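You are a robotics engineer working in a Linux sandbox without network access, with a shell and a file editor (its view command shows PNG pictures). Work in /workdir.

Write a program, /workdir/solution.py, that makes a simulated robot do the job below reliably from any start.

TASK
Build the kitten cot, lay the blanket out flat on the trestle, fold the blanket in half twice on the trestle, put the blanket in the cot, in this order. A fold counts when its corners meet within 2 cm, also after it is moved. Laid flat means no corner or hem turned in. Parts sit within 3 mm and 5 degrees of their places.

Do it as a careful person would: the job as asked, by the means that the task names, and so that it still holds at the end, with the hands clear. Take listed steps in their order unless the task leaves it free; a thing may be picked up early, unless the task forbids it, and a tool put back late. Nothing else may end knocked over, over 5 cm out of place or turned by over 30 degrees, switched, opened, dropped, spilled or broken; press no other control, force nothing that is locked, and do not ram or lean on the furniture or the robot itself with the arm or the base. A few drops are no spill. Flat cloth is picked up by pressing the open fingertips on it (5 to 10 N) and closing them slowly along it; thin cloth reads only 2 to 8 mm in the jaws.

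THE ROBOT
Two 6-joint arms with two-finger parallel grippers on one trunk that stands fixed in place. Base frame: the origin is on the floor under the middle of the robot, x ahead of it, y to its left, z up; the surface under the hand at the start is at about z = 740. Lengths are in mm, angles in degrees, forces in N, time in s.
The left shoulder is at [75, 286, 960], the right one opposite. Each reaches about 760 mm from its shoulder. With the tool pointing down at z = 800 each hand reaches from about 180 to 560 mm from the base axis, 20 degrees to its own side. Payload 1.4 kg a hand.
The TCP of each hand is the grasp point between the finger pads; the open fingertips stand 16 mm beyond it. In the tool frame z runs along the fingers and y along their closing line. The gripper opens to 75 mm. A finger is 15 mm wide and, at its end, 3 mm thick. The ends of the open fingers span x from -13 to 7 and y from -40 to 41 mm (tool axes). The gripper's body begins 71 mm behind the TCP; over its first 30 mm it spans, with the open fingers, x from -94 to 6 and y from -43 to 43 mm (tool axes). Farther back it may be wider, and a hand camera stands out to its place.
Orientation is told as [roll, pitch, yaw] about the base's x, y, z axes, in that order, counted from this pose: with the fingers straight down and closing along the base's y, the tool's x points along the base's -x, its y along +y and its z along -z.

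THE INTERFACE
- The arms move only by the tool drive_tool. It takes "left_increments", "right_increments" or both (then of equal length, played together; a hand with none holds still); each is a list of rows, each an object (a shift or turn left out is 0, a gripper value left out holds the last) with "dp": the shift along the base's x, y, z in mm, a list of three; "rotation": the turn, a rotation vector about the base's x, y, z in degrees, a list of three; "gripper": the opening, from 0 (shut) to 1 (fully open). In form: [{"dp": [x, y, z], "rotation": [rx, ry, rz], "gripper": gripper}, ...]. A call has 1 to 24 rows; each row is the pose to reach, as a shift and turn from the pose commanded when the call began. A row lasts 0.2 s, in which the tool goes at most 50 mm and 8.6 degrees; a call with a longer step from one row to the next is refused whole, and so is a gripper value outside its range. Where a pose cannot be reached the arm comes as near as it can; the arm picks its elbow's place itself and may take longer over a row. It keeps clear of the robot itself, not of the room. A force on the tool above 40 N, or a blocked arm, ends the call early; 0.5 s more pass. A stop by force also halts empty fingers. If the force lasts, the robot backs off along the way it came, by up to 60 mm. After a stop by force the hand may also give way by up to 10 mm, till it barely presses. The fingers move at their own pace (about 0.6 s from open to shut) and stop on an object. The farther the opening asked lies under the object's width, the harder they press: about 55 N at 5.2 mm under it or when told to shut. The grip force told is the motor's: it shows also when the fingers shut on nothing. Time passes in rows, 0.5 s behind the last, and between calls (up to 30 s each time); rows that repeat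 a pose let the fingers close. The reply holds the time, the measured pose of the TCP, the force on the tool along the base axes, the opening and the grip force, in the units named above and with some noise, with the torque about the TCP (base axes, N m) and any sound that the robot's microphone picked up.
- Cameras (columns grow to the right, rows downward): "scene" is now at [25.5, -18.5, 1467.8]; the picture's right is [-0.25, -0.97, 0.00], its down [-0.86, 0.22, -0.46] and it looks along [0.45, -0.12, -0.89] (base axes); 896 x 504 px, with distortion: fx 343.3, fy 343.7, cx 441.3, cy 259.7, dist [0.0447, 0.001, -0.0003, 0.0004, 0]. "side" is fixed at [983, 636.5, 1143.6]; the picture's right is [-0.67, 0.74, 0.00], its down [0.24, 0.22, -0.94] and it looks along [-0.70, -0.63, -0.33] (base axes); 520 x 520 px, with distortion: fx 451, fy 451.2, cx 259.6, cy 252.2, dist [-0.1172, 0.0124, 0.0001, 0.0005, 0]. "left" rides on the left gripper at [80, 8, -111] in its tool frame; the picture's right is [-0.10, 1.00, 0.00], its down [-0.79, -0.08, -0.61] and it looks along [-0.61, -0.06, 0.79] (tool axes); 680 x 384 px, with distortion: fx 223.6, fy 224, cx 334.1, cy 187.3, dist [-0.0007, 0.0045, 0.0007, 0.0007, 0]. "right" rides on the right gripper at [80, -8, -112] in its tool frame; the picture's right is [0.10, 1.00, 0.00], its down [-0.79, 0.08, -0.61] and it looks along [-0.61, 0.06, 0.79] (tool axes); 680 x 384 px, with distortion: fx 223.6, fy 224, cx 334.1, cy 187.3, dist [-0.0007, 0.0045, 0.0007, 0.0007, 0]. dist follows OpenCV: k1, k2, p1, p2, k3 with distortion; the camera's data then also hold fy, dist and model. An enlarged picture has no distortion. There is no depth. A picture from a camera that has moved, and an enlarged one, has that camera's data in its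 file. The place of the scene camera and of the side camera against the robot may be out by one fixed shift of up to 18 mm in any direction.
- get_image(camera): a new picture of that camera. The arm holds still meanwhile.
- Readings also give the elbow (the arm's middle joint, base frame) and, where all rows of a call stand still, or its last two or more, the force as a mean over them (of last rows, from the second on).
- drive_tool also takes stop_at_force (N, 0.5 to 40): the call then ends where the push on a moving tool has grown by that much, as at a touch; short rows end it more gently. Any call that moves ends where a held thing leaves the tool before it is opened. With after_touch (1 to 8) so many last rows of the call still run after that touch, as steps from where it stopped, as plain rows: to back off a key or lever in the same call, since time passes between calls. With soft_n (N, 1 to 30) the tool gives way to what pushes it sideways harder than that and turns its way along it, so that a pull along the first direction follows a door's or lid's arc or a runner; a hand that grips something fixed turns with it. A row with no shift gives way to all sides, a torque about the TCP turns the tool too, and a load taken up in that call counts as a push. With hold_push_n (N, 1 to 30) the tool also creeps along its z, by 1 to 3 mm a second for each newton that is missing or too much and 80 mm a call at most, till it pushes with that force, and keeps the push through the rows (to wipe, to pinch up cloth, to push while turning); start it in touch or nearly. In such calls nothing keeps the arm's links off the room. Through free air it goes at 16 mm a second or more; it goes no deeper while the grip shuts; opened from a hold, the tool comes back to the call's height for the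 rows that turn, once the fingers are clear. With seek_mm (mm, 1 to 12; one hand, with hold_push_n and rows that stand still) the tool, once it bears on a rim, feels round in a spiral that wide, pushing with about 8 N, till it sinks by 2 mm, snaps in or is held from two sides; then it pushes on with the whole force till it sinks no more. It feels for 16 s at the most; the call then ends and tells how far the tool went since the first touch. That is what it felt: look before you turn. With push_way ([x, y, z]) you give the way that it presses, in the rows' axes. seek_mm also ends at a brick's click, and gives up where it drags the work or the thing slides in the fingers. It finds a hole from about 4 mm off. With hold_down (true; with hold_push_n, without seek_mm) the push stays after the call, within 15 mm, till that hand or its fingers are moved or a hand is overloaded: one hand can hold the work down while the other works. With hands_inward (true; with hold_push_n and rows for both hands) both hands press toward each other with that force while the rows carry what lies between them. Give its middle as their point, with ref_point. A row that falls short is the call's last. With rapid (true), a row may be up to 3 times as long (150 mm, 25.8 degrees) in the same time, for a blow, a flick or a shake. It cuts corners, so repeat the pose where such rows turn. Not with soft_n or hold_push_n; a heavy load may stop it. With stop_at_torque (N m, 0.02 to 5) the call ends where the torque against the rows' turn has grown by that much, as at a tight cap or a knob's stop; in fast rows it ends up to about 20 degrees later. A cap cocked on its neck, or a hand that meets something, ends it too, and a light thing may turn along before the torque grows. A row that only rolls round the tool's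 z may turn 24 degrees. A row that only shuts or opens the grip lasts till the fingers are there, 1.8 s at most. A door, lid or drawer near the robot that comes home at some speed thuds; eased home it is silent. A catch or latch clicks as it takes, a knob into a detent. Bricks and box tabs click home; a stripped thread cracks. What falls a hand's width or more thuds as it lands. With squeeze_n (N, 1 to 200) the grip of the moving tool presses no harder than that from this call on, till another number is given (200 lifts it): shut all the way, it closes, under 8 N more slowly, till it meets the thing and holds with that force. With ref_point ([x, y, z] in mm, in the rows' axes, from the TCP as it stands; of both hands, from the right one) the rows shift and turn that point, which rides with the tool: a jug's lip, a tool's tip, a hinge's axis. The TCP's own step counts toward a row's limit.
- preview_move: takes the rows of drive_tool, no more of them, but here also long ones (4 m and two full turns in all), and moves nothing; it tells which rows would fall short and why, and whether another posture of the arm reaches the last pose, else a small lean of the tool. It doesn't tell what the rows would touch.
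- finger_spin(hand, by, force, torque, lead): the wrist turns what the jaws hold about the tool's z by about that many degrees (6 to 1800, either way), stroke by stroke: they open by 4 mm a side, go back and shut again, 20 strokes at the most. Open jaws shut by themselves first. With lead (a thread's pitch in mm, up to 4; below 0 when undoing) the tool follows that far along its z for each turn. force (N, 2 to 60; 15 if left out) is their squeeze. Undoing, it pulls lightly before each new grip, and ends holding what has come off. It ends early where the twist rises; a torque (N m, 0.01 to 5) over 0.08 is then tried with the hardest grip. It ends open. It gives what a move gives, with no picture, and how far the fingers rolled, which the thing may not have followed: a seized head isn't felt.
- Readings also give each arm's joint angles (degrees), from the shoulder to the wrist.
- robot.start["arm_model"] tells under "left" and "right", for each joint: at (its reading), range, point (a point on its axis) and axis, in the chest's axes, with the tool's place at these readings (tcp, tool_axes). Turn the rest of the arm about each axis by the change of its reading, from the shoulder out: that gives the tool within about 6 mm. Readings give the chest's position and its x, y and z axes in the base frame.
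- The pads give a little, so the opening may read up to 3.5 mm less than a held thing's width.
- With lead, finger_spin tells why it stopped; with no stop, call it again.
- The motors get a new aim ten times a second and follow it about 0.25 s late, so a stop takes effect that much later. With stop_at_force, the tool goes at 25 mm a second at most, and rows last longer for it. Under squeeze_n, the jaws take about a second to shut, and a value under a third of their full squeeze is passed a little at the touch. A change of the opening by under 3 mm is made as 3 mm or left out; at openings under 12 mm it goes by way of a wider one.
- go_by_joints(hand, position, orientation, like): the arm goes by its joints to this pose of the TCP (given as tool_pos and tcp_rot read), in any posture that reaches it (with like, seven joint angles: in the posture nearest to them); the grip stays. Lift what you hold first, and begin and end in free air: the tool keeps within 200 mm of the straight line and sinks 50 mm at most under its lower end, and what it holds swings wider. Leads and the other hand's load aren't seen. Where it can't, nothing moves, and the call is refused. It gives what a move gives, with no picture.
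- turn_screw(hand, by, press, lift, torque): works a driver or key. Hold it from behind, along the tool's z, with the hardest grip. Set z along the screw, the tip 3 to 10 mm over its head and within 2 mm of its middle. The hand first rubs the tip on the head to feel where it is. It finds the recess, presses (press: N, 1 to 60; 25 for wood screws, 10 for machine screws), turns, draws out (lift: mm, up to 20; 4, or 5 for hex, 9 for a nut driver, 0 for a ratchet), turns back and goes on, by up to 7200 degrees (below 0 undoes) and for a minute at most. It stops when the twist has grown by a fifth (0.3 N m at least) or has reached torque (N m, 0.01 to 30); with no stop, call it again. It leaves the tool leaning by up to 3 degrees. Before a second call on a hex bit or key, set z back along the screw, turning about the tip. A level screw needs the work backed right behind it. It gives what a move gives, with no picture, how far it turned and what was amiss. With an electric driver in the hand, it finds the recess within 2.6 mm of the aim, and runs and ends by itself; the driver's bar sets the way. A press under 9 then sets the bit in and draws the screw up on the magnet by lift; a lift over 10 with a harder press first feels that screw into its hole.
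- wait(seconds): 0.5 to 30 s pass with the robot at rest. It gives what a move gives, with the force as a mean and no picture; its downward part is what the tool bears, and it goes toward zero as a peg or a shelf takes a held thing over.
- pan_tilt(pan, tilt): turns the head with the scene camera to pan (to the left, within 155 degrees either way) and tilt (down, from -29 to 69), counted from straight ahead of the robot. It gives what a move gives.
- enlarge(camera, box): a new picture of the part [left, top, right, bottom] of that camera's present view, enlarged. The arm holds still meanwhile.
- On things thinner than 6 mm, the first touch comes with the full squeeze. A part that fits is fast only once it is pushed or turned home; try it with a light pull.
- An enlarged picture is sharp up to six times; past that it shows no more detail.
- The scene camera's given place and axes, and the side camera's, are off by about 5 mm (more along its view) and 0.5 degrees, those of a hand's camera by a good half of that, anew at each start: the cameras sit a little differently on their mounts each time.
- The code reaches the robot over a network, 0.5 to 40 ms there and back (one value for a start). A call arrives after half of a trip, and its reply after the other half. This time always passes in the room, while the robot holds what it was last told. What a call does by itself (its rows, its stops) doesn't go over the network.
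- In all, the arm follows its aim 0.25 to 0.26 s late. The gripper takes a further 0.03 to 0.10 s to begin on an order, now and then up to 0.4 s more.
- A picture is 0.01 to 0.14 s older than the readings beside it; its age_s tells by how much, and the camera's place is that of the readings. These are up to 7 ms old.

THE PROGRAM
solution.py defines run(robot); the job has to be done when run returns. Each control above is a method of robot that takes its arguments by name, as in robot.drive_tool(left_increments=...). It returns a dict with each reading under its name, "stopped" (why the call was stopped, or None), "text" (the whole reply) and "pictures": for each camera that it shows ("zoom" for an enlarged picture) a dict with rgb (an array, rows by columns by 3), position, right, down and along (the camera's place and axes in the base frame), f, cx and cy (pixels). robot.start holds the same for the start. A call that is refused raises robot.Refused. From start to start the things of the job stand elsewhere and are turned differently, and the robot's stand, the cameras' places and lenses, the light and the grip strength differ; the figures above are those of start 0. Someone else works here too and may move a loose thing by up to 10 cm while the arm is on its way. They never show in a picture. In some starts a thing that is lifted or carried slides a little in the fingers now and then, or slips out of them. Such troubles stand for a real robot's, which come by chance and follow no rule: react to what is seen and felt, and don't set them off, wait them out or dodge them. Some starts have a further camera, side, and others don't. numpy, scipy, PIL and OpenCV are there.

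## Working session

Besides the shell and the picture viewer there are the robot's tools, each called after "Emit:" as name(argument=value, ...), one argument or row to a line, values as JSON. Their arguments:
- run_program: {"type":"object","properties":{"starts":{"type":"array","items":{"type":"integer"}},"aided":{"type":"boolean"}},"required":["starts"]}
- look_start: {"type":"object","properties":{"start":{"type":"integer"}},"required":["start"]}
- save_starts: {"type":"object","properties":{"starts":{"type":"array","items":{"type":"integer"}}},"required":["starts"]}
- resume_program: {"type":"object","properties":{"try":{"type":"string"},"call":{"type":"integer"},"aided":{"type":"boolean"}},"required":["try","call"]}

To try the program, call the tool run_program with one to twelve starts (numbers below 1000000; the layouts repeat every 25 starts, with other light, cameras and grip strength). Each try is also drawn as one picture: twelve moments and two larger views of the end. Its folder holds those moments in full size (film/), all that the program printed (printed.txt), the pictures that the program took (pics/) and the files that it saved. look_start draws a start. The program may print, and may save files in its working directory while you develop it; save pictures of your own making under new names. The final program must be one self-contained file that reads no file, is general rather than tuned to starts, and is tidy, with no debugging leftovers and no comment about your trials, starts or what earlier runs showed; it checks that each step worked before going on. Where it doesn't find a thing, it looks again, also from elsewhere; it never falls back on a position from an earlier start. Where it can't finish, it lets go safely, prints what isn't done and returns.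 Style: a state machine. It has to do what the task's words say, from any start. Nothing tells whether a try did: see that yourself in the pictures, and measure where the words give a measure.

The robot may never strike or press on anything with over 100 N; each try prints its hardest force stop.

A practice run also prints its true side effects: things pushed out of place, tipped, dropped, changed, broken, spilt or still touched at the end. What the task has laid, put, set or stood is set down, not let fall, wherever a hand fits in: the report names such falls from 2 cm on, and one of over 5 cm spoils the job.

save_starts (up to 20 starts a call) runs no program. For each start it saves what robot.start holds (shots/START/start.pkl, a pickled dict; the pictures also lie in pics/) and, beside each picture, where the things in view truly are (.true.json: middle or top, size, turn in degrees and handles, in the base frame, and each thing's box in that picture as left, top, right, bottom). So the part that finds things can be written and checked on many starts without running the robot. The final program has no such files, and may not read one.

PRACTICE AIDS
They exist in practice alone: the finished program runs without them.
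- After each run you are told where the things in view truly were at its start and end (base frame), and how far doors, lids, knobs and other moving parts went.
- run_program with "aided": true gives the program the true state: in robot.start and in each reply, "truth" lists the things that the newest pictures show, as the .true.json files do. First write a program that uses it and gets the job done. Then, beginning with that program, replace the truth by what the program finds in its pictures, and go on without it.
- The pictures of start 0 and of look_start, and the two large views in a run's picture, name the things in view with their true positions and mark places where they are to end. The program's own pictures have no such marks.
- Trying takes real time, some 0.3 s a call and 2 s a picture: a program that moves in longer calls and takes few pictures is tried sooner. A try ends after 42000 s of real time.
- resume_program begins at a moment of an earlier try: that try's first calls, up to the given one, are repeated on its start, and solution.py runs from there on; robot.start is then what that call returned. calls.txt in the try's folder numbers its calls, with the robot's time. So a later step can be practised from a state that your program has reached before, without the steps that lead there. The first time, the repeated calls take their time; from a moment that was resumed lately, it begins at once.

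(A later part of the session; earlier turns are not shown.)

```bash
cd /workdir; cat src/f_reach.py src/c_room.py src/d_rig.py
```

```text
# ---------------------------------------------------------------- choosing the hand's attitude along a path

def attitudes(twists, sways, nods):
    """Turns of the tool about the vertical, about its closing line and across that line."""
    angles = block(twists, sways, nods)
    return angles, Rotation.from_euler("ZXY", angles[:, [0, 2, 1]], True).as_matrix() @ DOWN


def pinching(nod):
    return attitudes(np.arange(-50, 51, 10), np.arange(-55, 56, 5), (nod - 4, nod, nod + 4))


FREE = attitudes(np.arange(-90, 91, 15), *[(-110, -95, -80, -65, -50, -36, -24, -12, 0, 12, 24, 36, 50, 65, 80, 95, 110)] * 2)


class Station:
    """A point on a fingertip path.

    closing is the heading of the jaws' closing line and nod how far the fingers should point that way;
    care weighs leaving that attitude: by twisting, by swaying about the closing line and by nodding.
    Where the point can't be reached, it may give by so many mm toward the middle of the arm's range.
    shown are points that the arm should not hide from the head camera; drop is how far it must be free to sink.
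    """

    def __init__(self, point, closing, nod=0.0, care=(0.2, 0.2, 0.2), choices=FREE, opening=0.0, margin=12.0,
                 back=0.0, give=240, shown=None, sway=0.0, drop=0.0):
        self.point, self.closing, self.nod, self.care = np.asarray(point, float), closing, nod, care
        self.choices, self.opening, self.margin, self.back, self.give = choices, opening, margin, back, give
        self.shown, self.sway, self.drop = shown, sway, drop

    def options(self, rig, hand, boxes, flip):
        """The postures that may serve, and their costs; flip turns the hand by half a turn."""
        angles, turns = self.choices
        turns = turn(EZ, self.closing - 90) @ turns
        easier = unit(at_height(ARM_BASE[hand] + 300 * EX, min(self.point[2], 1100)) - self.point)
        for give in range(0, self.give + 1, 15):
            poses = frame(turns @ turn(EZ, 180 * flip), self.point + give * easier - turns @ (TIP + self.back * EY))
            joints, slack = rig.solve(hand, poses)
            costs = (((angles - (0, self.sway, self.nod)) * self.care / 20) ** 2).sum(1) + (np.maximum(14 - slack, 0) / 8) ** 2
            order = np.argsort(costs)
            order = order[slack[order] > 4][:600]
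            joints, poses, costs = joints[order], poses[order], costs[order] + give / 3
            balls = arm_balls(hand, joints, self.opening)
            room = np.minimum.reduce([clearance(balls, boxes), clearance(arm_balls(hand, joints, fingers=False), TABLE_TOP),
                                      3 * (apply(poses, [(-96, 0, -45)])[:, 0, 2] - TABLE_Z - 10)]) - self.margin
            if self.drop:
                room = np.minimum(room, clearance((balls[0] - self.drop * EZ, balls[1]), boxes))
            if (room > 0).any():
                break
        if self.shown is not None:
            costs += np.clip(25 - sight(rig.view.eye, self.shown, balls), 0, 50).sum(1) / 12
        return joints[room > 0], (costs + (np.maximum(20 - room, 0) / 14) ** 2)[room > 0]


def arm_gap(hand, joints, others):
    return between(arm_balls(hand, joints, 50), arm_balls(OTHER[hand], others, 50))


def jostling(gaps):
    return (np.maximum(60 - gaps, 0) / 20) ** 2 + (np.maximum(38 - gaps, 0) / 3) ** 2


def best_path(hand, options, start, others):
    """The best postures among the options of a row of stations, and their cost; others are the other arm's postures."""
    layers, totals, before = [], np.zeros(1), None if start is None else start[None]
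    for index, (joints, costs) in enumerate(options):
        if not len(joints):
            return np.inf, None
        if others is not None:
            costs = costs + jostling(arm_gap(hand, joints, others[index]))
        joints, costs = joints[np.argsort(costs)[:250]], np.sort(costs)[:250]
        steps = np.zeros((1, len(joints))) if before is None else (((joints - before[:, None]) / 50) ** 2).sum(-1)
        layers.append((joints, np.argmin(totals[:, None] + steps, 0)))
        totals, before = (totals[:, None] + steps).min(0) + costs, joints
    path, best = [], np.argmin(totals)
    for joints, back in reversed(layers):
        path.insert(0, joints[best])
        best = back[best]
    return totals.min(), np.array(path)


def plan_paths(rig, stations, boxes, flips=None, crowded=False):
    """Paths for one hand or for two that keep clear of each other: (cost, {hand: poses}, {hand: flip}).

    With flips given, the hands already hold something and go on from where they are.
    With crowded, a hand that has no stations can't make way.
    """
    options = {hand: {flip: [station.options(rig, hand, boxes, flip) for station in row]
                      for flip in ([flips[hand]] if flips else (0, 1))} for hand, row in stations.items()}
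    still = {OTHER[hand]: np.tile(rig.posture(OTHER[hand]), (len(row), 1)) for hand, row in stations.items() if crowded}

    def plan(hand, others):
        return min((best_path(hand, row, rig.posture(hand) if flips else None, others) + (flip,)
                    for flip, row in options[hand].items()), key=lambda found: found[0])

    def in_turn(hands):
        costs, postures, chosen = {}, dict(still), {}
        for hand in hands:
            costs[hand], postures[hand], chosen[hand] = plan(hand, postures.get(OTHER[hand]))
            if postures[hand] is None:
                return np.inf, {}, {}, np.inf
        paths, gap = {hand: tool_pose(hand, joints) for hand, joints in postures.items()}, np.inf
        if len(paths) == 2:
            gap = arm_gap("left", *(solve_arm(hand, dense(paths[hand], 4))[0] for hand in HANDS)).min()
        cost = sum(costs.values()) + jostling(gap) if gap > 20 else np.inf
        return cost, {hand: paths[hand] for hand in stations}, chosen, gap

    best = in_turn(stations)
    if len(stations) == 2 and best[3] < 70:
        best = min(in_turn(HANDS * 2), in_turn(HANDS[::-1] * 2), key=lambda found: found[0])
    return best[:3]


# ---------------------------------------------------------------- clearances

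class Boxes:
    """A set of obstacles, each given as a pose and the points that it spans there."""

    def __init__(self, items):
        self.items = list(items)

    def __add__(self, other):
        return Boxes(self.items + other.items)

    def distance(self, points):
        nearest = np.full(np.shape(points)[:-1], 1e3)
        for pose, corners in self.items:
            low, high = corners.min(0), corners.max(0)
            beyond = np.abs(apply(inverse(pose), points) - (low + high) / 2) - (high - low) / 2
            nearest = np.minimum(nearest, norm(np.maximum(beyond, 0)) + np.minimum(beyond.max(-1), 0))
        return nearest

    def solids(self):
        return [apply(pose, corners) for pose, corners in self.items]


BEAM = block((-100, 160), (-402, 402), (840, 900))
BODY = Boxes((np.eye(4), part) for part in (block((-100, 170), (-412, 412), (830, 910)),
                                            block((-90, 0), (-45, 45), (0, 1600)),
                                            block((-90, 80), (-80, 100), (1430, 1600))))
TABLE_TOP = Boxes([(np.eye(4), block((-2000, 2000), (-2000, 2000), (0, TABLE_Z)))])
FINGER_BALLS = np.array([(0, 2, 11, 5), (-5, 3, -2, 8), (-5, 6, -24, 11), (-28, 5, -20, 9),
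                         (-8, 11, -48, 14), (-45, 11, -46, 14), (-82, 11, -52, 14)], float)
HAND_BALLS = np.array([(-15, 25, -78, 22), (-15, -25, -78, 22), (-73, 25, -80, 25), (-73, -25, -80, 25),
                       (-44, 0, -115, 34), (-50, 0, -166, 44), (86, 0, -120, 22), (40, 0, -120, 12)], float)
LINK_BALLS = np.array([(0, 0.25, 0, 36), (0, 0.45, 0, 36), (0, 0.65, 0, 38), (0, 0.83, 0, 43), (1, 0, 0, 48),
                       (1, 0.14, 30, 48), (1, 0.28, 48, 52), (1, 0.47, 35, 40), (1, 0.65, 22, 33),
                       (1, 0.82, 11, 33), (2, 0, 0, 45), (2, 0.85, 45, 34)])


def hand_balls(gap):
    return np.concatenate([HAND_BALLS] + [(FINGER_BALLS + (0, gap / 2, 0, 0)) * (1, s, 1, 1) for s in (-1, 1)])


def arm_balls(hand, joints, gap=75.0, load=(), fingers=True):
    """Centres and radii of balls that cover the arm, its hand and a load (balls in the tool's frame)."""
    points, pose = arm_points(hand, joints)
    local = np.r_[hand_balls(gap) if fingers else HAND_BALLS, np.reshape(load, (-1, 4))]
    link, share = LINK_BALLS[:, 0].astype(int), LINK_BALLS[:, 1:2]
    spans = np.diff(points, axis=-2)[..., link, :]
    crooks = np.cross(unit(spans), about(2, np.radians(joints[..., :1]))[..., 1])
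    centres = points[..., link, :] + share * spans + LINK_BALLS[:, 2:3] * crooks
    return np.concatenate([centres, apply(pose, local[:, :3])], -2), np.r_[LINK_BALLS[:, 3], local[:, 3]]


def clearance(balls, boxes):
    return (boxes.distance(balls[0]) - balls[1]).min(-1)


def between(first, second):
    """The least distance between two sets of balls."""
    distances = norm(first[0][..., :, None, :] - second[0][..., None, :, :])
    return (distances - first[1][:, None] - second[1]).min((-1, -2))


def sight(eye, points, balls):
    """For each point, by how much the line of sight to it passes the balls."""
    rays, centres = unit(points - eye), balls[0] - eye
    along = np.clip(rays @ np.swapaxes(centres, -1, -2), 40, norm(points - eye)[..., None])
    return (norm(centres[..., None, :, :] - along[..., None] * rays[..., None, :]) - balls[1]).min(-1)


def shade(picture, balls, grow=0.0):
    """The pixels that balls hide."""
    mask = np.zeros(picture.size[::-1], np.uint8)
    ahead = (balls[0] - picture.eye) @ picture.pose[:3, 2] > balls[1] + grow + 10
    for centre, radius in zip(balls[0][ahead], balls[1][ahead]):
        ray = unit(centre - picture.eye)
        across = unit(np.cross(ray, picture.pose[:3, 0] + 0.01))
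        rim = Rotation.from_rotvec(np.outer(np.arange(12) * np.pi / 6, ray)).apply(across * (radius + grow))
        cv2.fillConvexPoly(mask, hull_of(picture, centre + rim)[1].astype(np.int32), 1)
    return mask.view(bool)


# ---------------------------------------------------------------- the robot

class Trouble(Exception):
    """A step did not work out."""


class Stopped(Trouble):
    """The robot ended a move early."""


class Unseen(Trouble):
    """A thing was not found in the pictures."""


class Calibration:
    """How an arm's readings differ from where it is: a shift, and a zero and a gain for each joint."""

    SPREAD = np.r_[12, 12, 6, 0.5, 0.5, 0.5, 3, 3, 3, np.full(6, 0.008)]
    MIDDLE = np.array([0, 30, 90, 40, 0, 0])

    def __init__(self, hand, values=np.zeros(15)):
        self.hand, self.values = hand, values

    def _error(self, joints):
        return self.values[3:9] + self.values[9:] * (joints - self.MIDDLE)

    def joints(self, told):
        joints = solve_arm(self.hand, shift(self.values[:3]) @ told)[0]
        return joints + self._error(joints)

    def told(self, joints):
        return shift(-self.values[:3]) @ tool_pose(self.hand, joints - self._error(joints))


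class Rig:
    """Moves the arms to absolute poses and takes pictures, both corrected by what it has measured."""

    ROW_MM, ROW_DEGREES, ROWS = 46.0, 7.8, 24
    STIFFNESS = np.array([80.0, 80.0, 80.0, 10.0, 10.0, 10.0]) * 1000

    def __init__(self, robot):
        self.robot = robot
        self.reading = robot.start
        self.calibration = {hand: Calibration(hand) for hand in HANDS}
        self.bias = unbiased(HANDS)
        self.command = {hand: self.told(hand) for hand in HANDS}
        self.sent, self.goal, self.queue = dict(self.command), dict(self.command), []
        self.opening = {hand: self.gap(hand) for hand in HANDS}
        self.load = {hand: () for hand in HANDS}
        self.gains, self.correction = np.ones(3), np.eye(4)
        self.view = Picture(robot.start["pictures"]["scene"])
        self.hand_views = {hand: Picture(robot.start["pictures"][hand], correction=inverse(self.told(hand)))
                           for hand in HANDS}

    def told(self, hand):
        rotation = Rotation.from_euler("xyz", self.reading[hand + "_tcp_rot"], True).as_matrix()
        return frame(rotation @ DOWN, self.reading[hand + "_tool_pos"])

    def solve(self, hand, poses):
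        joints, slack = solve_arm(hand, poses)
        return joints, np.minimum(slack, solve_arm(hand, self.calibration[hand].told(joints))[1])

    def joints(self, hand):
        return self.calibration[hand].joints(self.told(hand))

    def pose(self, hand):
        return tool_pose(hand, self.joints(hand))

    def gap(self, hand):
        return self.reading[hand + "_finger_gap"]

    def posture(self, hand):
        return solve_arm(hand, self.goal[hand])[0]

    def balls(self, hand):
        return arm_balls(hand, self.posture(hand), self.opening[hand], self.load[hand])

    def lean(self, hand, force):
        """The added bias with which the soft joints push with a force at the fingertips."""
        tips = tip(tool_pose(hand, self.posture(hand) + np.r_[np.zeros((1, 6)), 0.1 * np.eye(6)]))
        return np.degrees((tips[1:] - tips[0]) / np.radians(0.1) @ force / self.STIFFNESS)

    def play(self, paths, grips=None, pace=1.0, bias=None, rows=1, more=False, **options):
        """Plays joint paths of equal length together, easing in and out.

        grips gives a hand's opening, or its openings spread over the move; bias the joint angles
        by which the command is to lie past the path's end. With more, the move goes out with the next one.
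        """
        bias = {hand: (bias or {}).get(hand, self.bias[hand]) for hand in paths}
        motor, effort = {}, 1e-6
        for hand, path in paths.items():
            aims = solve_arm(hand, self.calibration[hand].told(path))[0]
            first = solve_arm(hand, self.command[hand])[0] - aims[0]
            motor[hand] = np.clip(aims + np.linspace(first, bias[hand], len(path)), *MOTOR_RANGE[hand].T)
            poses = tool_pose(hand, motor[hand])
            turns = Rotation.from_matrix(poses[1:, :3, :3] @ poses[:-1, :3, :3].swapaxes(1, 2)).magnitude()
            effort = np.maximum.reduce([effort + 0 * turns, np.degrees(turns) / self.ROW_DEGREES,
                                        norm(np.diff(poses[:, :3, 3], axis=0)) / self.ROW_MM / pace,
                                        np.abs(np.diff(motor[hand], axis=0)).max(1) / 12.0])
        spent = np.r_[0, np.cumsum(effort)]
        rows = max(rows, int(np.ceil(spent[-1] + min(2.0, 1.5 * np.sqrt(spent[-1])))))
        speeds = np.minimum(np.minimum(np.arange(1, rows + 1), np.arange(rows, 0, -1)), 3)
        while spent[-1] * speeds.max() / speeds.sum() > 1:
            speeds = np.insert(speeds, len(speeds) // 2, speeds.max())
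        marks = spent[-1] * np.cumsum(speeds) / speeds.sum()
        rows = [{} for _ in marks]
        for hand, path in paths.items():
            track = tool_pose(hand, np.stack([np.interp(marks, spent, q) for q in motor[hand].T], 1))
            grip = np.ravel((grips or {}).get(hand, self.opening[hand]))
            openings = np.interp(np.linspace(0, 1, len(marks) + 1)[1:], np.linspace(0, 1, len(grip)), grip)
            for row, pose, opening in zip(rows, track, openings):
                row[hand] = pose, opening
            self.command[hand], self.opening[hand] = rows[-1][hand]
            self.goal[hand], self.bias[hand] = tool_pose(hand, path[-1]), bias[hand]
        self.queue += rows
        while self.queue and not more:
            self._send(options)

    def _send(self, options):
        rows, self.queue = self.queue[:self.ROWS], self.queue[self.ROWS:]
        hands = [hand for hand in HANDS if any(hand in row for row in rows)]
        increments = {}
        for hand in hands:
            start, step = self.sent[hand], {"dp": [0, 0, 0]}
            for row in rows:
                if hand in row:
                    pose, opening = row[hand]
                    step = {"dp": (pose[:3, 3] - start[:3, 3]).round(3).tolist(),
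                            "rotation": turn_vector(pose[:3, :3] @ start[:3, :3].T).round(3).tolist(),
                            "gripper": float(np.clip(opening / 75.0, 0, 1))}
                    self.sent[hand] = pose
                increments.setdefault(hand + "_increments", []).append(step)
        try:
            self.reading = self.robot.drive_tool(**increments, **options)
            stop = self.reading["stopped"]
        except self.robot.Refused as refusal:
            stop = "a move was refused: %s" % refusal
        short = "out of reach" in self.reading["text"] and re.search(r"\b%d\b" % len(rows), self.reading["text"].split("can:")[1].split("(")[0])
        if stop or short:
            self.queue = []
            for hand in HANDS:
                self.stand(hand)
            raise Stopped(stop or "a pose was out of reach")

    def stand(self, hand):
        """Commands a hand to where it is, so that its command is known again after a stop."""
        pose, reading = self.told(hand), self.reading
        with contextlib.suppress(self.robot.Refused):
            self.reading = self.robot.go_by_joints(hand=hand, position=reading[hand + "_tool_pos"],
                                                   orientation=reading[hand + "_tcp_rot"], like=reading[hand + "_joint angles"])
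        trace("stand", hand, self.reading is not reading, apart(pose, self.told(hand)))
        self.sent[hand] = self.command[hand] = pose
        self.goal[hand], self.bias[hand] = tool_pose(hand, self.calibration[hand].joints(pose)), np.zeros(6)
        self.opening[hand] = self.gap(hand) * (self.reading[hand + "_grasp_force"] < 10)

    def move(self, goals, grips=None, **options):
        """Moves hands in straight lines, each to a pose or through equally many poses."""
        self.play({hand: solve_arm(hand, dense([self.goal[hand], *np.reshape(goal, (-1, 4, 4))]))[0]
                   for hand, goal in goals.items()}, grips, **options)

    def stay(self, hands, grips=None, **options):
        self.move({hand: self.goal[hand] for hand in hands}, grips, **options)

    def sag(self, hands, share=1.0):
        """The bias that takes out what leaves the hands off their goals."""
        return {hand: np.clip(self.bias[hand] + share * (self.posture(hand) - self.joints(hand)),
                              -MOST_BIAS, MOST_BIAS) for hand in hands}

    def settle(self, hands, tolerance=2.0, rounds=3):
        probes = np.array([(0, 0, 16), (60, 0, 0), (0, 60, 0)])
        for _ in range(rounds):
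            off = [hand for hand in hands
                   if norm(apply(self.goal[hand], probes) - apply(self.pose(hand), probes)).max() > tolerance]
            if off:
                self.stay(off, bias=self.sag(off))

    def detours(self, hand, start, end):
        """Pairs of postures to pass on the way: the straight way first, then ever wider ones."""
        rng, thirds, ends = np.random.default_rng(0), np.linspace(start, end, 4)[1:3], tool_pose(hand, np.array([start, end]))
        yield thirds
        for attempt in range(1, 300):
            lift = np.array([0, -1, -0.3, 0, 0, 0]) * min(attempt, 4) * 6
            stray = (rng.normal(size=6) + 0.5 * rng.normal(size=(2, 6))) * min(max(attempt - 4, 0) ** 0.7 * 2, 40)
            stops = np.clip(thirds + lift + stray, *(MOTOR_RANGE[hand] + (6, -6)).T)
            yield stops
            aside = shift(rng.normal((0, 0, 40), min(30 + 2 * attempt, 110), (2, 3)))
            joints, slack = self.solve(hand, aside @ ends @ shift(-50 * EZ))
            yield np.where(slack[:, None] > 5, joints, stops)

    def route(self, hand, end, boxes, opening, margin):
        """A clear joint path to a posture; None if there is none."""
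        start, other = self.posture(hand), self.balls(OTHER[hand])

        def room(path):
            balls = arm_balls(hand, path, opening, self.load[hand])
            return np.minimum(clearance(balls, boxes), between(balls, other) - 14)

        shares = np.linspace(0, 1, 49)
        ends = np.minimum(room(np.array([start, end])) - 2, margin)
        needed = np.interp(shares, [0, 0.25, 0.75, 1], [ends[0], margin, margin, ends[1]])
        if between(arm_balls(hand, end, opening), other) < -15:
            return None
        for stops in self.detours(hand, start, end):
            path = np.stack([np.interp(shares, np.linspace(0, 1, 4), q) for q in np.r_[[start], stops, [end]].T], 1)
            wrists = arm_points(hand, path)[0][:, 3] - ARM_BASE[hand]
            ahead = wrists[:, 0] * np.cos(np.radians(path[:, 0])) + wrists[:, 1] * np.sin(np.radians(path[:, 0]))
            if ahead.min() > min(80, ahead[0] - 1, ahead[-1] - 1) and (room(path) >= needed).all():
                return path
        return None if margin < 15 else self.route(hand, end, boxes, opening, margin / 2)

    def travel(self, goals, boxes, grips=None, **options):
        """Takes hands through free air to poses, together where their ways are clear of each other."""
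        openings = {**self.opening, **(grips or {})}
        paths = {hand: self.route(hand, solve_arm(hand, pose)[0], boxes, openings[hand], 26) for hand, pose in goals.items()}
        paths = {hand: path for hand, path in paths.items() if path is not None}
        if not paths:
            raise Trouble("no clear way for the arm")
        if len(paths) == 2:
            gaps = between(*(arm_balls(hand, paths[hand], 75, self.load[hand]) for hand in HANDS))
            if gaps.min() < min(35, gaps[0] - 2, gaps[-1] - 2):
                paths.popitem()
        self.play(paths, grips, bias=unbiased(hand for hand in paths if not len(self.load[hand])), **options)
        if len(paths) < len(goals):
            self.travel({hand: pose for hand, pose in goals.items() if hand not in paths}, boxes, grips, **options)

    def look(self):
        self.view = Picture(self.robot.get_image(camera="scene")["pictures"]["scene"], self.gains, self.correction)
        return self.view

    def close_up(self, points, margin=4, camera="scene"):
        view, gains, correction = self.view, self.gains, self.correction
        if camera in HANDS:
            view, gains, correction = self.hand_views[camera], 1.0, self.pose(camera) @ inverse(self.told(camera))
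            points = apply(inverse(self.pose(camera)), points)
        pixels = view.pixels(points)
        low = np.clip(pixels.min(0) - margin, 0, view.size - 20)
        high = np.clip(pixels.max(0) + margin, low + 20, view.size)
        reply = self.robot.enlarge(camera=camera, box=[int(v) for v in np.r_[low, high]])
        return Picture(reply["pictures"]["zoom"], gains, correction)


def unbiased(hands):
    return {hand: np.zeros(6) for hand in hands}


def dense(poses, steps=8):
    """Tool poses between the given ones, with the fingertips going in straight lines."""
    ends = np.asarray(poses) @ shift(TIP)
    between_them = [blend(a, b, (i + 1) / steps) for a, b in zip(ends, ends[1:]) for i in range(steps)]
    return np.array([ends[0]] + between_them) @ shift(-TIP)
```

```bash
cd /workdir; cat src/g_build.py
```

```text
# ---------------------------------------------------------------- building the cot

ENTRY = POST_TOP - COT_FLOOR
FEET = block((-138, 138), (-SLOT_Y, SLOT_Y), [0])
FOOT_ENDS = block((-BOARD_HALF, BOARD_HALF), [0], [0])
FOOT_MARKS = block((-134, -80, 80, 134), [0], (0, 40))
JAWS, STAND_OFF = 34.0, shift(-70 * EZ)


def plate_grasps(xs, zs, tilts):
    """Tool poses that close on the faces of an upright plate, in the plate's frame."""
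    x, z, tilt, flip = np.array(list(itertools.product(xs, zs, tilts, (0, 180))), float).T
    return frame(about(1, np.radians(tilt)) @ DOWN @ about(2, np.radians(flip)), np.c_[x, 0 * x, z])


def on_board(name, points):
    flat = points.reshape(-1, 3)[:, ::2]
    hulls = [cv2.convexHull(part[:, ::2].astype(np.float32))[:, 0] for part in BOARDS[name]]
    return np.any([within(hull, flat) for hull in hulls], 0).reshape(points.shape[:-1])


def board_points(name, step):
    points = block(np.linspace(-130, 130, round(260 / step) + 1), [0], np.arange(4, 150, step))
    return points[on_board(name, points)]


def board_grasps(name):
    """The grasps that have the pads on a board and keep its edge off the palm."""
    grasps = plate_grasps(range(-120, 121, 15), range(22, 135, 9), range(-96, 97, 12))
    pads = apply(grasps, [(6, 0, 17), (-6, 0, 17), (6, 0, -8), (-14, 0, -8)])
    grasps = grasps[(on_board(name, pads) & ((norm(pads - PAW) > 22) | (name != "headboard"))).all(1)]
    x, _, z = np.moveaxis((board_points(name, 7) - grasps[:, None, :3, 3]) @ grasps[:, :3, :3], -1, 0)
    return grasps[(z > np.where((x > -112) & (x < 22), -42, -85)).all(1)]


def strain(rig, hand, poses, boxes, opening=JAWS, margin=2.0):
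    """How near tool poses are to the arm's limits and to obstacles; infinite where they can't be taken."""
    joints, slack = rig.solve(hand, poses)
    costs, fits = np.full(slack.shape, np.inf), slack > 3
    room = clearance(arm_balls(hand, joints[fits], opening), boxes) - margin
    costs[fits] = np.where(room > 0, (np.maximum(14 - slack[fits], 0) / 6) ** 2 + (np.maximum(10 - room, 0) / 8) ** 2, np.inf)
    return costs


def insecurity(name, grasps, ups=EZ):
    """How far off centre grasps are, and how little a board may slide down in them."""
    above = apply(grasps, [6 * EZ]) + np.c_[[16, 24, 32, 40]] * np.reshape(ups, (-1, 1, 3))
    spare = on_board(name, above - 6 * EX) & on_board(name, above + 6 * EX)
    return (grasps[:, 0, 3] / 110) ** 2 + 0.3 * (~spare).sum(1) ** 2


def grasp_costs(rig, hand, name, place, grasps, lift, boxes):
    """The cost of taking a board from a place, or setting it down there, with each grasp."""
    poses = np.array([place @ grasps, shift(lift * EZ) @ place @ grasps, place @ grasps @ STAND_OFF])
    costs = np.full(len(grasps), np.inf)
    fits = (solve_arm(hand, poses)[1] > 3).all(0)
    costs[fits] = strain(rig, hand, poses[:, fits], boxes).max(0) + insecurity(name, grasps[fits])
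    return costs


def drags(rng, count, longest):
    """Random pulls on the cot's rails: where each takes hold, and the cot's poses as it slides."""
    holds = np.c_[rng.choice([-141.5, 141.5], count), np.clip(rng.uniform(-200, 200, count), -130, 130), np.full(count, 50)]
    pulls = about(2, rng.uniform(0, 2 * np.pi, count))[..., 0] * longest / 4 * np.sqrt(rng.random((count, 1)))
    angles = np.cross(holds, pulls)[:, 2] / 195 ** 2
    step = frame(about(2, angles / 2)) @ frame(about(2, angles / 2), pulls)
    return holds, np.stack([np.linalg.matrix_power(step, k) for k in range(5)], 1)


def tilted(end, push, low, high, sway=(0, 0)):
    """A board's pose from its seat: pushed toward one end; that end and the other so high over the posts and so far aside."""
    slopes = np.degrees(end * np.array([0, high - low, sway[0] - sway[1]]) / BOARD_HALF / 2)
    return frame(turn(slopes), (end * push, np.mean(sway), ENTRY + (low + high) / 2))


def crowding(first, second):
    """How much two hands on one board are in each other's way."""
    balls = hand_balls(JAWS)
    return (np.maximum(40 - between(*((apply(grips, balls[:, :3]), balls[:, 3]) for grips in (first, second))), 0) / 12) ** 2


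def draw_lots(rng, costs, count):
    weights = np.exp(costs.min() - costs)
    return rng.choice(len(costs), count, p=weights / weights.sum())


class Builder:
    """Takes the boards from the rack, passes them from hand to hand and slides them into the cot's posts."""

    def __init__(self, rig, scene):
        self.rig, self.scene, self.rng = rig, scene, np.random.default_rng(0)
        self.grasps = {name: board_grasps(name) for name in BOARDS}
        self.holder = self.grip = None
        self.placed = False

    def approach(self, hand, pose, boxes):
        self.rig.travel({hand: pose @ STAND_OFF}, boxes, {hand: JAWS})

    def take(self, hand, pose):
        """Moves the open fingers over a board or a rail and closes them; tells whether they hold it."""
        rig = self.rig
        rig.move({hand: pose @ STAND_OFF}, bias=rig.sag([hand]), rows=2, more=True)
        rig.move({hand: pose}, pace=0.5)
        rig.settle([hand], 2.5, 2)
        rig.stay([hand], {hand: 0})
        trace("took", hand, rig.gap(hand), (inverse(pose) @ rig.pose(hand))[:3, 3])
        if 4 < rig.gap(hand) < 15:
            return True
        self.release(hand)
        return False

    def release(self, hand):
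        rig = self.rig
        rig.move({hand: rig.pose(hand)}, bias=unbiased([hand]), more=True)
        rig.stay([hand], {hand: JAWS}, more=True)
        rig.load[hand] = ()
        rig.move({hand: rig.goal[hand] @ STAND_OFF})

    def drag_cot(self, cost_of, count):
        """Slides the cot by a rail to the pose of least cost that one pull can bring it to."""
        rig, scene = self.rig, self.scene
        holds, slides = drags(self.rng, count, 100)
        ends, around = scene.cot @ slides[:, -1], scene.boxes("cot", "table", *scene.seated)
        fits = scene.on_table(apply(ends, FEET), 12).all(1) & (around.distance(apply(ends, COT_RIM)).min(1) > 8)
        holds, slides, options = holds[fits], slides[fits], []
        costs = np.array([cost_of(end) for end in ends[fits]])
        for i, hand in itertools.product(np.argsort(costs)[:25], set(HANDS) - {self.holder}):
            grasps = frame(turn(EZ, 90), holds[i]) @ plate_grasps([0], [0], range(-60, 61, 10))
            poses = scene.cot @ slides[i][:, None] @ grasps
            digging = poses[0, :, :3, 2] @ unit(poses[-1, 0, :3, 3] - poses[0, 0, :3, 3])
            strains = (strain(rig, hand, poses[0], scene.boxes("blanket"), margin=0)
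                       + strain(rig, hand, np.r_[poses, poses @ STAND_OFF], scene.boxes("cot", "blanket", *scene.seated)).max(0)
                       + (1 + grasps[:, 2, 2]) + 20 * np.maximum(digging, 0) ** 2)
            options.append((costs[i] + 0.3 * strains.min(), hand, poses[:, np.argmin(strains)]))
        cost, hand, poses = min(options, key=lambda option: option[0], default=(np.inf, None, None))
        if not np.isfinite(cost):
            raise Trouble("the cot can't be brought within reach")
        goal = poses[-1] @ inverse(poses[0]) @ scene.cot
        trace("drag", hand, cost, poses[0, :3, 3], poses[0, :3, 2], "to", goal[:3, 3], heading(goal[:3, 0]))
        scene.make_way(hand, poses)
        self.approach(hand, poses[0], scene.boxes())
        before = scene.cot
        scene.find_cot()
        if apart(before, scene.cot)[0] < 5 and self.take(hand, poses[0]):
            rig.move({hand: poses[1:]}, pace=0.25)
            rig.settle([hand], 4, 3)
            self.release(hand)
        scene.find_cot()

    def seat_costs(self, name, hand, cot, grasps):
        boxes = self.scene.boxes("cot", name, *self.scene.seated) + Boxes((cot, part) for part in COT_BOXES)
        return grasp_costs(self.rig, hand, name, cot @ SEATS[name], grasps, ENTRY + 14, boxes)

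    def bring_within_reach(self, name):
        def reach(cot):
            cramped = max(62 - BODY.distance(apply(cot @ SEATS[name], FOOT_MARKS + 90 * EZ)).min(), 0) / 8
            return cramped + min(np.sort(self.seat_costs(name, hand, cot, self.grasps[name]))[3] for hand in HANDS)

        scene = self.scene
        for allowed in (1.8, 2.6, 3.0, 3.5, 4.5):
            trace("reach", reach(scene.cot))
            if reach(scene.cot) < allowed:
                return
            self.drag_cot(lambda cot: reach(cot) + norm(apply(cot, FEET) - apply(scene.cot, FEET)).max() / 200,
                          300 if np.isfinite(reach(scene.cot)) else 1500)
        raise Trouble("the posts stay out of reach")

    def meeting_costs(self, name, places, grips):
        """How awkward it is for both hands to hold a board in each of these poses."""
        scene, eye = self.scene, self.rig.view.eye
        solved = {hand: self.rig.solve(hand, places @ [grip, grip @ STAND_OFF]) for hand, grip in grips.items()}
        slack = np.min([slack for _, slack in solved.values()], (0, 1))
        fits = np.flatnonzero(slack > 6)[:1500]
        costs, places = np.full(len(places), np.inf), places[fits]
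        balls = [arm_balls(hand, solved[hand][0][0, fits], JAWS) for hand in HANDS]
        points, boxes = apply(places, board_points(name, 45)), scene.boxes()
        backed = [arm_balls(hand, solved[hand][0][1, fits], JAWS) for hand in reversed(HANDS)]
        room = np.min([between(*balls), *map(between, balls, backed), boxes.distance(points).min(1)]
                      + [clearance(b, boxes) for b in balls + backed], 0)
        behind = eye + (points - eye) * (eye[2] - TABLE_Z) / (eye[2] - points[..., 2:])
        seen = ((np.minimum(*(sight(eye, behind, b) for b in balls)) > 5) & (behind[..., 0] > 220)
                & scene.on_table(behind) & (scene.boxes("table", "cot", "blanket").distance(behind) > 20))
        facing = np.abs((places[:, :3, 1] * unit(places[:, :3, 3] - eye)).sum(1))
        costs[fits] = ((np.maximum(40 - room, 0) / 12) ** 2 + (np.maximum(22 - slack[fits], 0) / 8) ** 2
                       + 3 * (1 - seen.mean(1)) + 4 * np.maximum(0.45 - facing, 0) + 1 - places[:, 2, 2]
                       + 0.5 * (1 - places[:, :3, 0] @ scene.cot[:3, 0])
                       + 0.5 * sum(insecurity(name, grip[fits], places[:, 2, :3]) for grip in grips.values()))
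        return costs

    def meeting(self, name, hand, grips, costs):
        """The best way to pass a board on: its cost, the giver's grip, the board's pose and the taker's grip."""
        cot, rng, count, grasps = self.scene.cot, self.rng, 40000, self.grasps[name]
        ends = self.seat_costs(name, OTHER[hand], cot, grasps)
        if ends.min() > max(4.5, self.seat_costs(name, hand, cot, grasps).min()):
            wanted = self.meeting(name, OTHER[hand], grasps, 3 * insecurity(name, grasps))[1]
            ends = 8 + (norm(apply(grasps, HAND_MARKS) - apply(wanted, HAND_MARKS)).max(1) / 30) ** 2
        i, j = np.unique([draw_lots(rng, costs / 5, 20000), draw_lots(rng, ends / 5, 20000)], axis=1)
        costs = costs[i] + ends[j]
        pairs = draw_lots(rng, costs + crowding(grips[i], grasps[j]), count)
        draws = rng.uniform((240, -250, 860, -35, -35, -180), (460, 250, 1020, 35, 35, 180), (count, 6))
        for spread in (1.0, 0.6, 0.3, 0.0):
            places = frame(Rotation.from_euler("xyz", draws[:, 3:], True).as_matrix(), draws[:, :3])
            totals = costs[pairs] + self.meeting_costs(name, places, {hand: grips[i[pairs]], OTHER[hand]: grasps[j[pairs]]})
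            best = np.repeat(np.argsort(totals)[:40], 25)
            pairs, draws = pairs[best], draws[best] + spread * rng.normal(0, (30, 30, 20, 8, 8, 10), (len(best), 6))
        return totals[best[0]], grips[i[pairs[0]]], places[best[0]], grasps[j[pairs[0]]]

    def hold(self, name, hand, grip):
        self.holder, self.grip = hand, grip
        points = apply(inverse(grip), board_points(name, 28))
        self.rig.load[hand] = np.c_[points, np.full(len(points), 8)]

    def watch(self, name, lookout=None):
        """Measures how the board sits in the hand."""
        rig, hand = self.rig, self.holder
        if rig.gap(hand) < 4:
            raise Trouble("the %s slipped out" % name)
        guess = rig.pose(hand) @ inverse(self.grip)
        pose = self.scene.see_board(name, guess, ((0.5, 6, 0.5), (10, 1.5, 10)), lookout)
        if pose is not None:
            grip = inverse(pose) @ rig.pose(hand)
            if ((pose - guess) @ self.grip)[2, 3] < 10 and abs(grip[1, 3]) < 11:
                self.hold(name, hand, grip)

    def fetch(self, name):
        rig, scene, grasps, options = self.rig, self.scene, self.grasps[name], []
        place = scene.boards[name]
        lift = 50 if place[2, 3] < TABLE_Z + 18 else TABLE_Z + POST_TOP + 20 - place[2, 3]
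        for hand in HANDS:
            costs = grasp_costs(rig, hand, name, place, grasps, lift, scene.boxes(name))
            if np.isfinite(costs).any():
                direct = costs + self.seat_costs(name, hand, scene.cot, grasps)
                cost, grip, _, _ = self.meeting(name, hand, grasps, costs)
                options += [(direct.min(), hand, grasps[np.argmin(direct)]), (cost + 1, hand, grip)]
        cost, hand, grip = min(options, key=lambda option: option[0], default=(np.inf, None, None))
        if not np.isfinite(cost):
            raise Trouble("the %s is out of reach" % name)
        trace("fetch", name, hand, cost, grip[:3, 3], grip[:3, 2])
        scene.make_way(hand, [place @ grip])
        self.approach(hand, place @ grip, scene.boxes())
        seen = scene.see_board(name, place, ((1, 0.3, 3), (10, 10, 1)))
        if (seen is not None and apart(seen, place)[0] > 12) or not self.take(hand, place @ grip):
            raise Trouble("the %s is not where it was" % name)
        del scene.boards[name]
        self.placed = False
        self.hold(name, hand, inverse(place) @ rig.pose(hand))
        rig.move({hand: shift(lift * EZ) @ rig.goal[hand]}, pace=0.25, bias={hand: rig.bias[hand] + rig.lean(hand, 2 * EZ)})
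        self.watch(name)

    def can_insert(self, name):
        return self.seat_costs(name, self.holder, self.scene.cot, self.grip[None])[0] < 7

    def pass_on(self, name):
        rig, scene, giver, taker = self.rig, self.scene, self.holder, OTHER[self.holder]
        cost, _, place, grip = self.meeting(name, giver, self.grip[None], np.zeros(1))
        if cost > 25:
            raise Trouble("the hands can't meet")
        trace("meeting", cost, place[:3, 3], place[:3, 0], place[:3, 2], grip[:3, 3], grip[:3, 2])
        scene.make_way(giver, [place @ self.grip])
        rig.travel({giver: place @ self.grip}, scene.boxes())
        self.watch(name)
        rig.move({giver: place @ self.grip}, bias=rig.sag([giver]))
        self.approach(taker, place @ grip, scene.boxes())
        self.watch(name)
        place = rig.pose(giver) @ inverse(self.grip)
        if not self.take(taker, place @ grip):
            raise Trouble("the other hand missed the %s" % name)
        self.hold(name, taker, self.grip @ inverse(rig.pose(giver)) @ rig.pose(taker))
        self.release(giver)
        scene.rest([giver], 2)

    def feet(self, name):
        """How far the two ends of the held board's foot are from their places, in the cot's axes."""
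        pose = inverse(self.scene.cot @ SEATS[name]) @ self.rig.pose(self.holder) @ inverse(self.grip)
        return apply(pose, FOOT_ENDS) - FOOT_ENDS

    def post_lookout(self, name):
        """Puts the free hand where its camera sees the foot of the held board and both posts."""
        rig, scene, hand = self.rig, self.scene, OTHER[self.holder]
        seat, view = scene.cot @ SEATS[name], rig.hand_views[hand]
        marks = apply(seat, FOOT_MARKS * (1, 1, 2) + ENTRY * EZ)
        fingers = hand_balls(75.0)[len(HAND_BALLS):]
        open_view = (~shade(view, (fingers[:, :3], fingers[:, 3]), 4)).view(np.uint8)
        joints = self.rng.uniform((-45, -10, 25, -70, -70, -100), (45, 85, 140, 75, 70, 100), (60000, 6))
        joints[:, 0] += heading(seat[:3, 3] - ARM_BASE[hand])
        tools = tool_pose(hand, joints)
        eyes = apply(tools, [view.eye])
        ways = unit(apply(inverse(seat), eyes[:, 0]) - ENTRY * EZ)
        pixels = view.pixels((marks - tools[:, None, :3, 3]) @ tools[:, :3, :3])
        costs = (norm(eyes[:, 0] - seat[:3, 3]) / 250 + 12 * np.maximum(0.65 - np.abs(ways[:, 1]), 0) ** 2
                 + 10 * (ways[:, 2] - 0.38) ** 2 + 20 * (tools[:, 2, 3] < TABLE_Z + 90)
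                 + 20 * ~view.shows(pixels, 60).all(1) + 12 * (1 - sample(open_view, pixels).mean(1))
                 + 2 * (norm(eyes[:, 0] - apply(rig.goal[hand], view.eye)) < 70))
        fits = np.argsort(costs)[:800]
        joints, eyes, costs = joints[fits], eyes[fits], costs[fits]
        own = arm_balls(hand, joints)
        room, seen = clearance(own, scene.boxes()), sight(eyes, marks, own)
        for height in (0, ENTRY + 25):
            posture = solve_arm(self.holder, seat @ shift(height * EZ) @ self.grip)[0]
            room = np.minimum(room, between(own, arm_balls(self.holder, posture, JAWS, rig.load[self.holder])) - 25)
            seen = np.minimum(seen, sight(eyes, marks, arm_balls(self.holder, posture, 9)))
        costs += (np.maximum(50 - room, 0) / 12) ** 2 + 6 * (seen < 6).mean(1)
        trace("lookout", costs.min(), apply(inverse(seat), eyes[np.argmin(costs), 0]), room[np.argmin(costs)], seen[np.argmin(costs)].min())
        rig.travel({hand: tool_pose(hand, joints[np.argmin(costs)])}, scene.boxes(), {hand: 75})

    def bring(self, name, poses, **options):
        """Moves the held board through poses that are given from its seat."""
        self.rig.move({self.holder: self.scene.cot @ SEATS[name] @ poses @ self.grip}, **options)

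    def line_up(self, name, end, push, low, high):
        """Brings the board to a pose over the slots as exactly as the soft joints allow."""
        rig, hand, pose = self.rig, self.holder, tilted(end, push, low, high)
        self.bring(name, pose, pace=0.3)
        self.watch(name, OTHER[hand])
        for _ in range(4):
            self.bring(name, pose, bias=rig.sag([hand], 0.7))
            trace("feet", self.feet(name).ravel())
            if (np.abs(self.feet(name) + FOOT_ENDS - apply(pose, FOOT_ENDS)) < (2.5, 1.7, 4)).all():
                break

    def slide_in(self, name):
        """Sets first one end of the board into its slot, then the other, and lowers it; tells whether it is down."""
        rig, hand, aim = self.rig, self.holder, 0.0
        wiggle = np.c_[np.linspace(0, 1, 12), 4.5 * np.sin(np.arange(1, 13) * np.pi / 2)]
        for attempt in range(8):
            if attempt > 1:
                self.scene.find_cot()
            back, aside = self.rng.uniform((3, -3), (9, 3)) if attempt > 2 else (4.5, 0)
            self.watch(name, OTHER[hand])
            feet = self.feet(name)
            inside = feet[:, 2] < ENTRY - 10
            trace("state", feet.ravel(), board=name)
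            if (np.abs(feet[inside, :2]) > (11, 6)).any():
                self.bring(name, tilted(1, 0, 20, 20), pace=0.3)
            elif feet[:, 2].max() < 8:
                return True
            elif inside.all():
                for height in (feet[:, 2].min() - 12, 4, -2, -4):
                    if self.feet(name)[:, 2].max() > 4:
                        self.bring(name, shift(max(height, -4) * EZ), pace=0.15, bias=rig.sag([hand], 0.5))
            elif inside.any():
                end = 1 if inside[1] else -1
                self.line_up(name, end, 1, -24, 8)
                self.bring(name, [tilted(end, 4, -26, 4 - 32 * share, (0, aside + sway)) for share, sway in wiggle], rows=14)
            else:
                end = 1 if self.grip[0, 3] > 20 else -1
                aim = np.clip(aim - 0.7 * feet[(end + 1) // 2, 1] + aside, -4, 4) * (attempt > 0)
                self.line_up(name, end, -back, 8, 40)
                self.bring(name, [tilted(end, back * (share - 1), 4 - 28 * share, 36 - 26 * share, (aim + sway, aim + sway))
                                  for share, sway in wiggle], rows=14)
        return False

    def insert(self, name):
        rig, scene, hand = self.rig, self.scene, self.holder
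        scene.make_way(hand, [scene.cot @ SEATS[name] @ self.grip])
        rig.travel({hand: scene.cot @ SEATS[name] @ tilted(1, 0, 40, 40) @ self.grip}, scene.boxes())
        scene.find_cot()
        rig.stay([hand], bias=rig.sag([hand]), more=True)
        self.post_lookout(name)
        if not self.slide_in(name):
            raise Trouble("the %s does not go into the posts" % name)
        self.holder, self.placed, scene.boards[name] = None, True, scene.cot @ SEATS[name]
        scene.rest([OTHER[hand]], 2)
        self.release(hand)

    def check_seat(self, name):
        scene = self.scene
        scene.step_aside(HANDS, apply(scene.boards[name], board_points(name, 45)))
        scene.find_cot()
        seat = scene.cot @ SEATS[name]
        pose = scene.see_board(name, seat, ((0.5, 5, 0.3), (2, 0.7, 10)))
        if pose is None:
            raise Trouble("the %s is not in its posts" % name)
        scene.boards[name] = pose
        trace("seat", *apart(pose, seat), board=name)
        if np.less(apart(pose, seat), (12, 3.5)).all():
            scene.seated.append(name)
            scene.boards[name], self.placed = seat, False

    def back_off(self):
        """Frees the hands that hold no board, and lifts a held board clear of the posts."""
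        rig = self.rig
        if self.holder and rig.gap(self.holder) < 4:
            self.holder = None
        for hand in sorted(HANDS, key=lambda hand: hand == self.holder):
            with contextlib.suppress(Trouble):
                if hand == self.holder:
                    low = apply(rig.pose(hand), rig.load[hand][:, :3])[:, 2].min()
                    rig.move({hand: shift(max(TABLE_Z + POST_TOP + 30 - low, 0) * EZ) @ rig.pose(hand)}, {hand: 0}, pace=0.3)
                elif rig.gap(hand) < JAWS + 5:
                    self.release(hand)

    def put_back(self, name):
        """Stands the held board in the rack again."""
        rig, hand = self.rig, self.holder
        poses = self.scene.rack @ RACK_SLOT[name] @ frame(about(2, np.array([0, np.pi]))) @ self.grip
        pose = poses[np.argmax(rig.solve(hand, poses)[1])]
        with contextlib.suppress(Trouble):
            self.scene.make_way(hand, [pose])
            rig.travel({hand: shift(50 * EZ) @ pose}, self.scene.boxes())
            rig.settle([hand])
            rig.move({hand: pose}, pace=0.2)
        self.release(hand)
```

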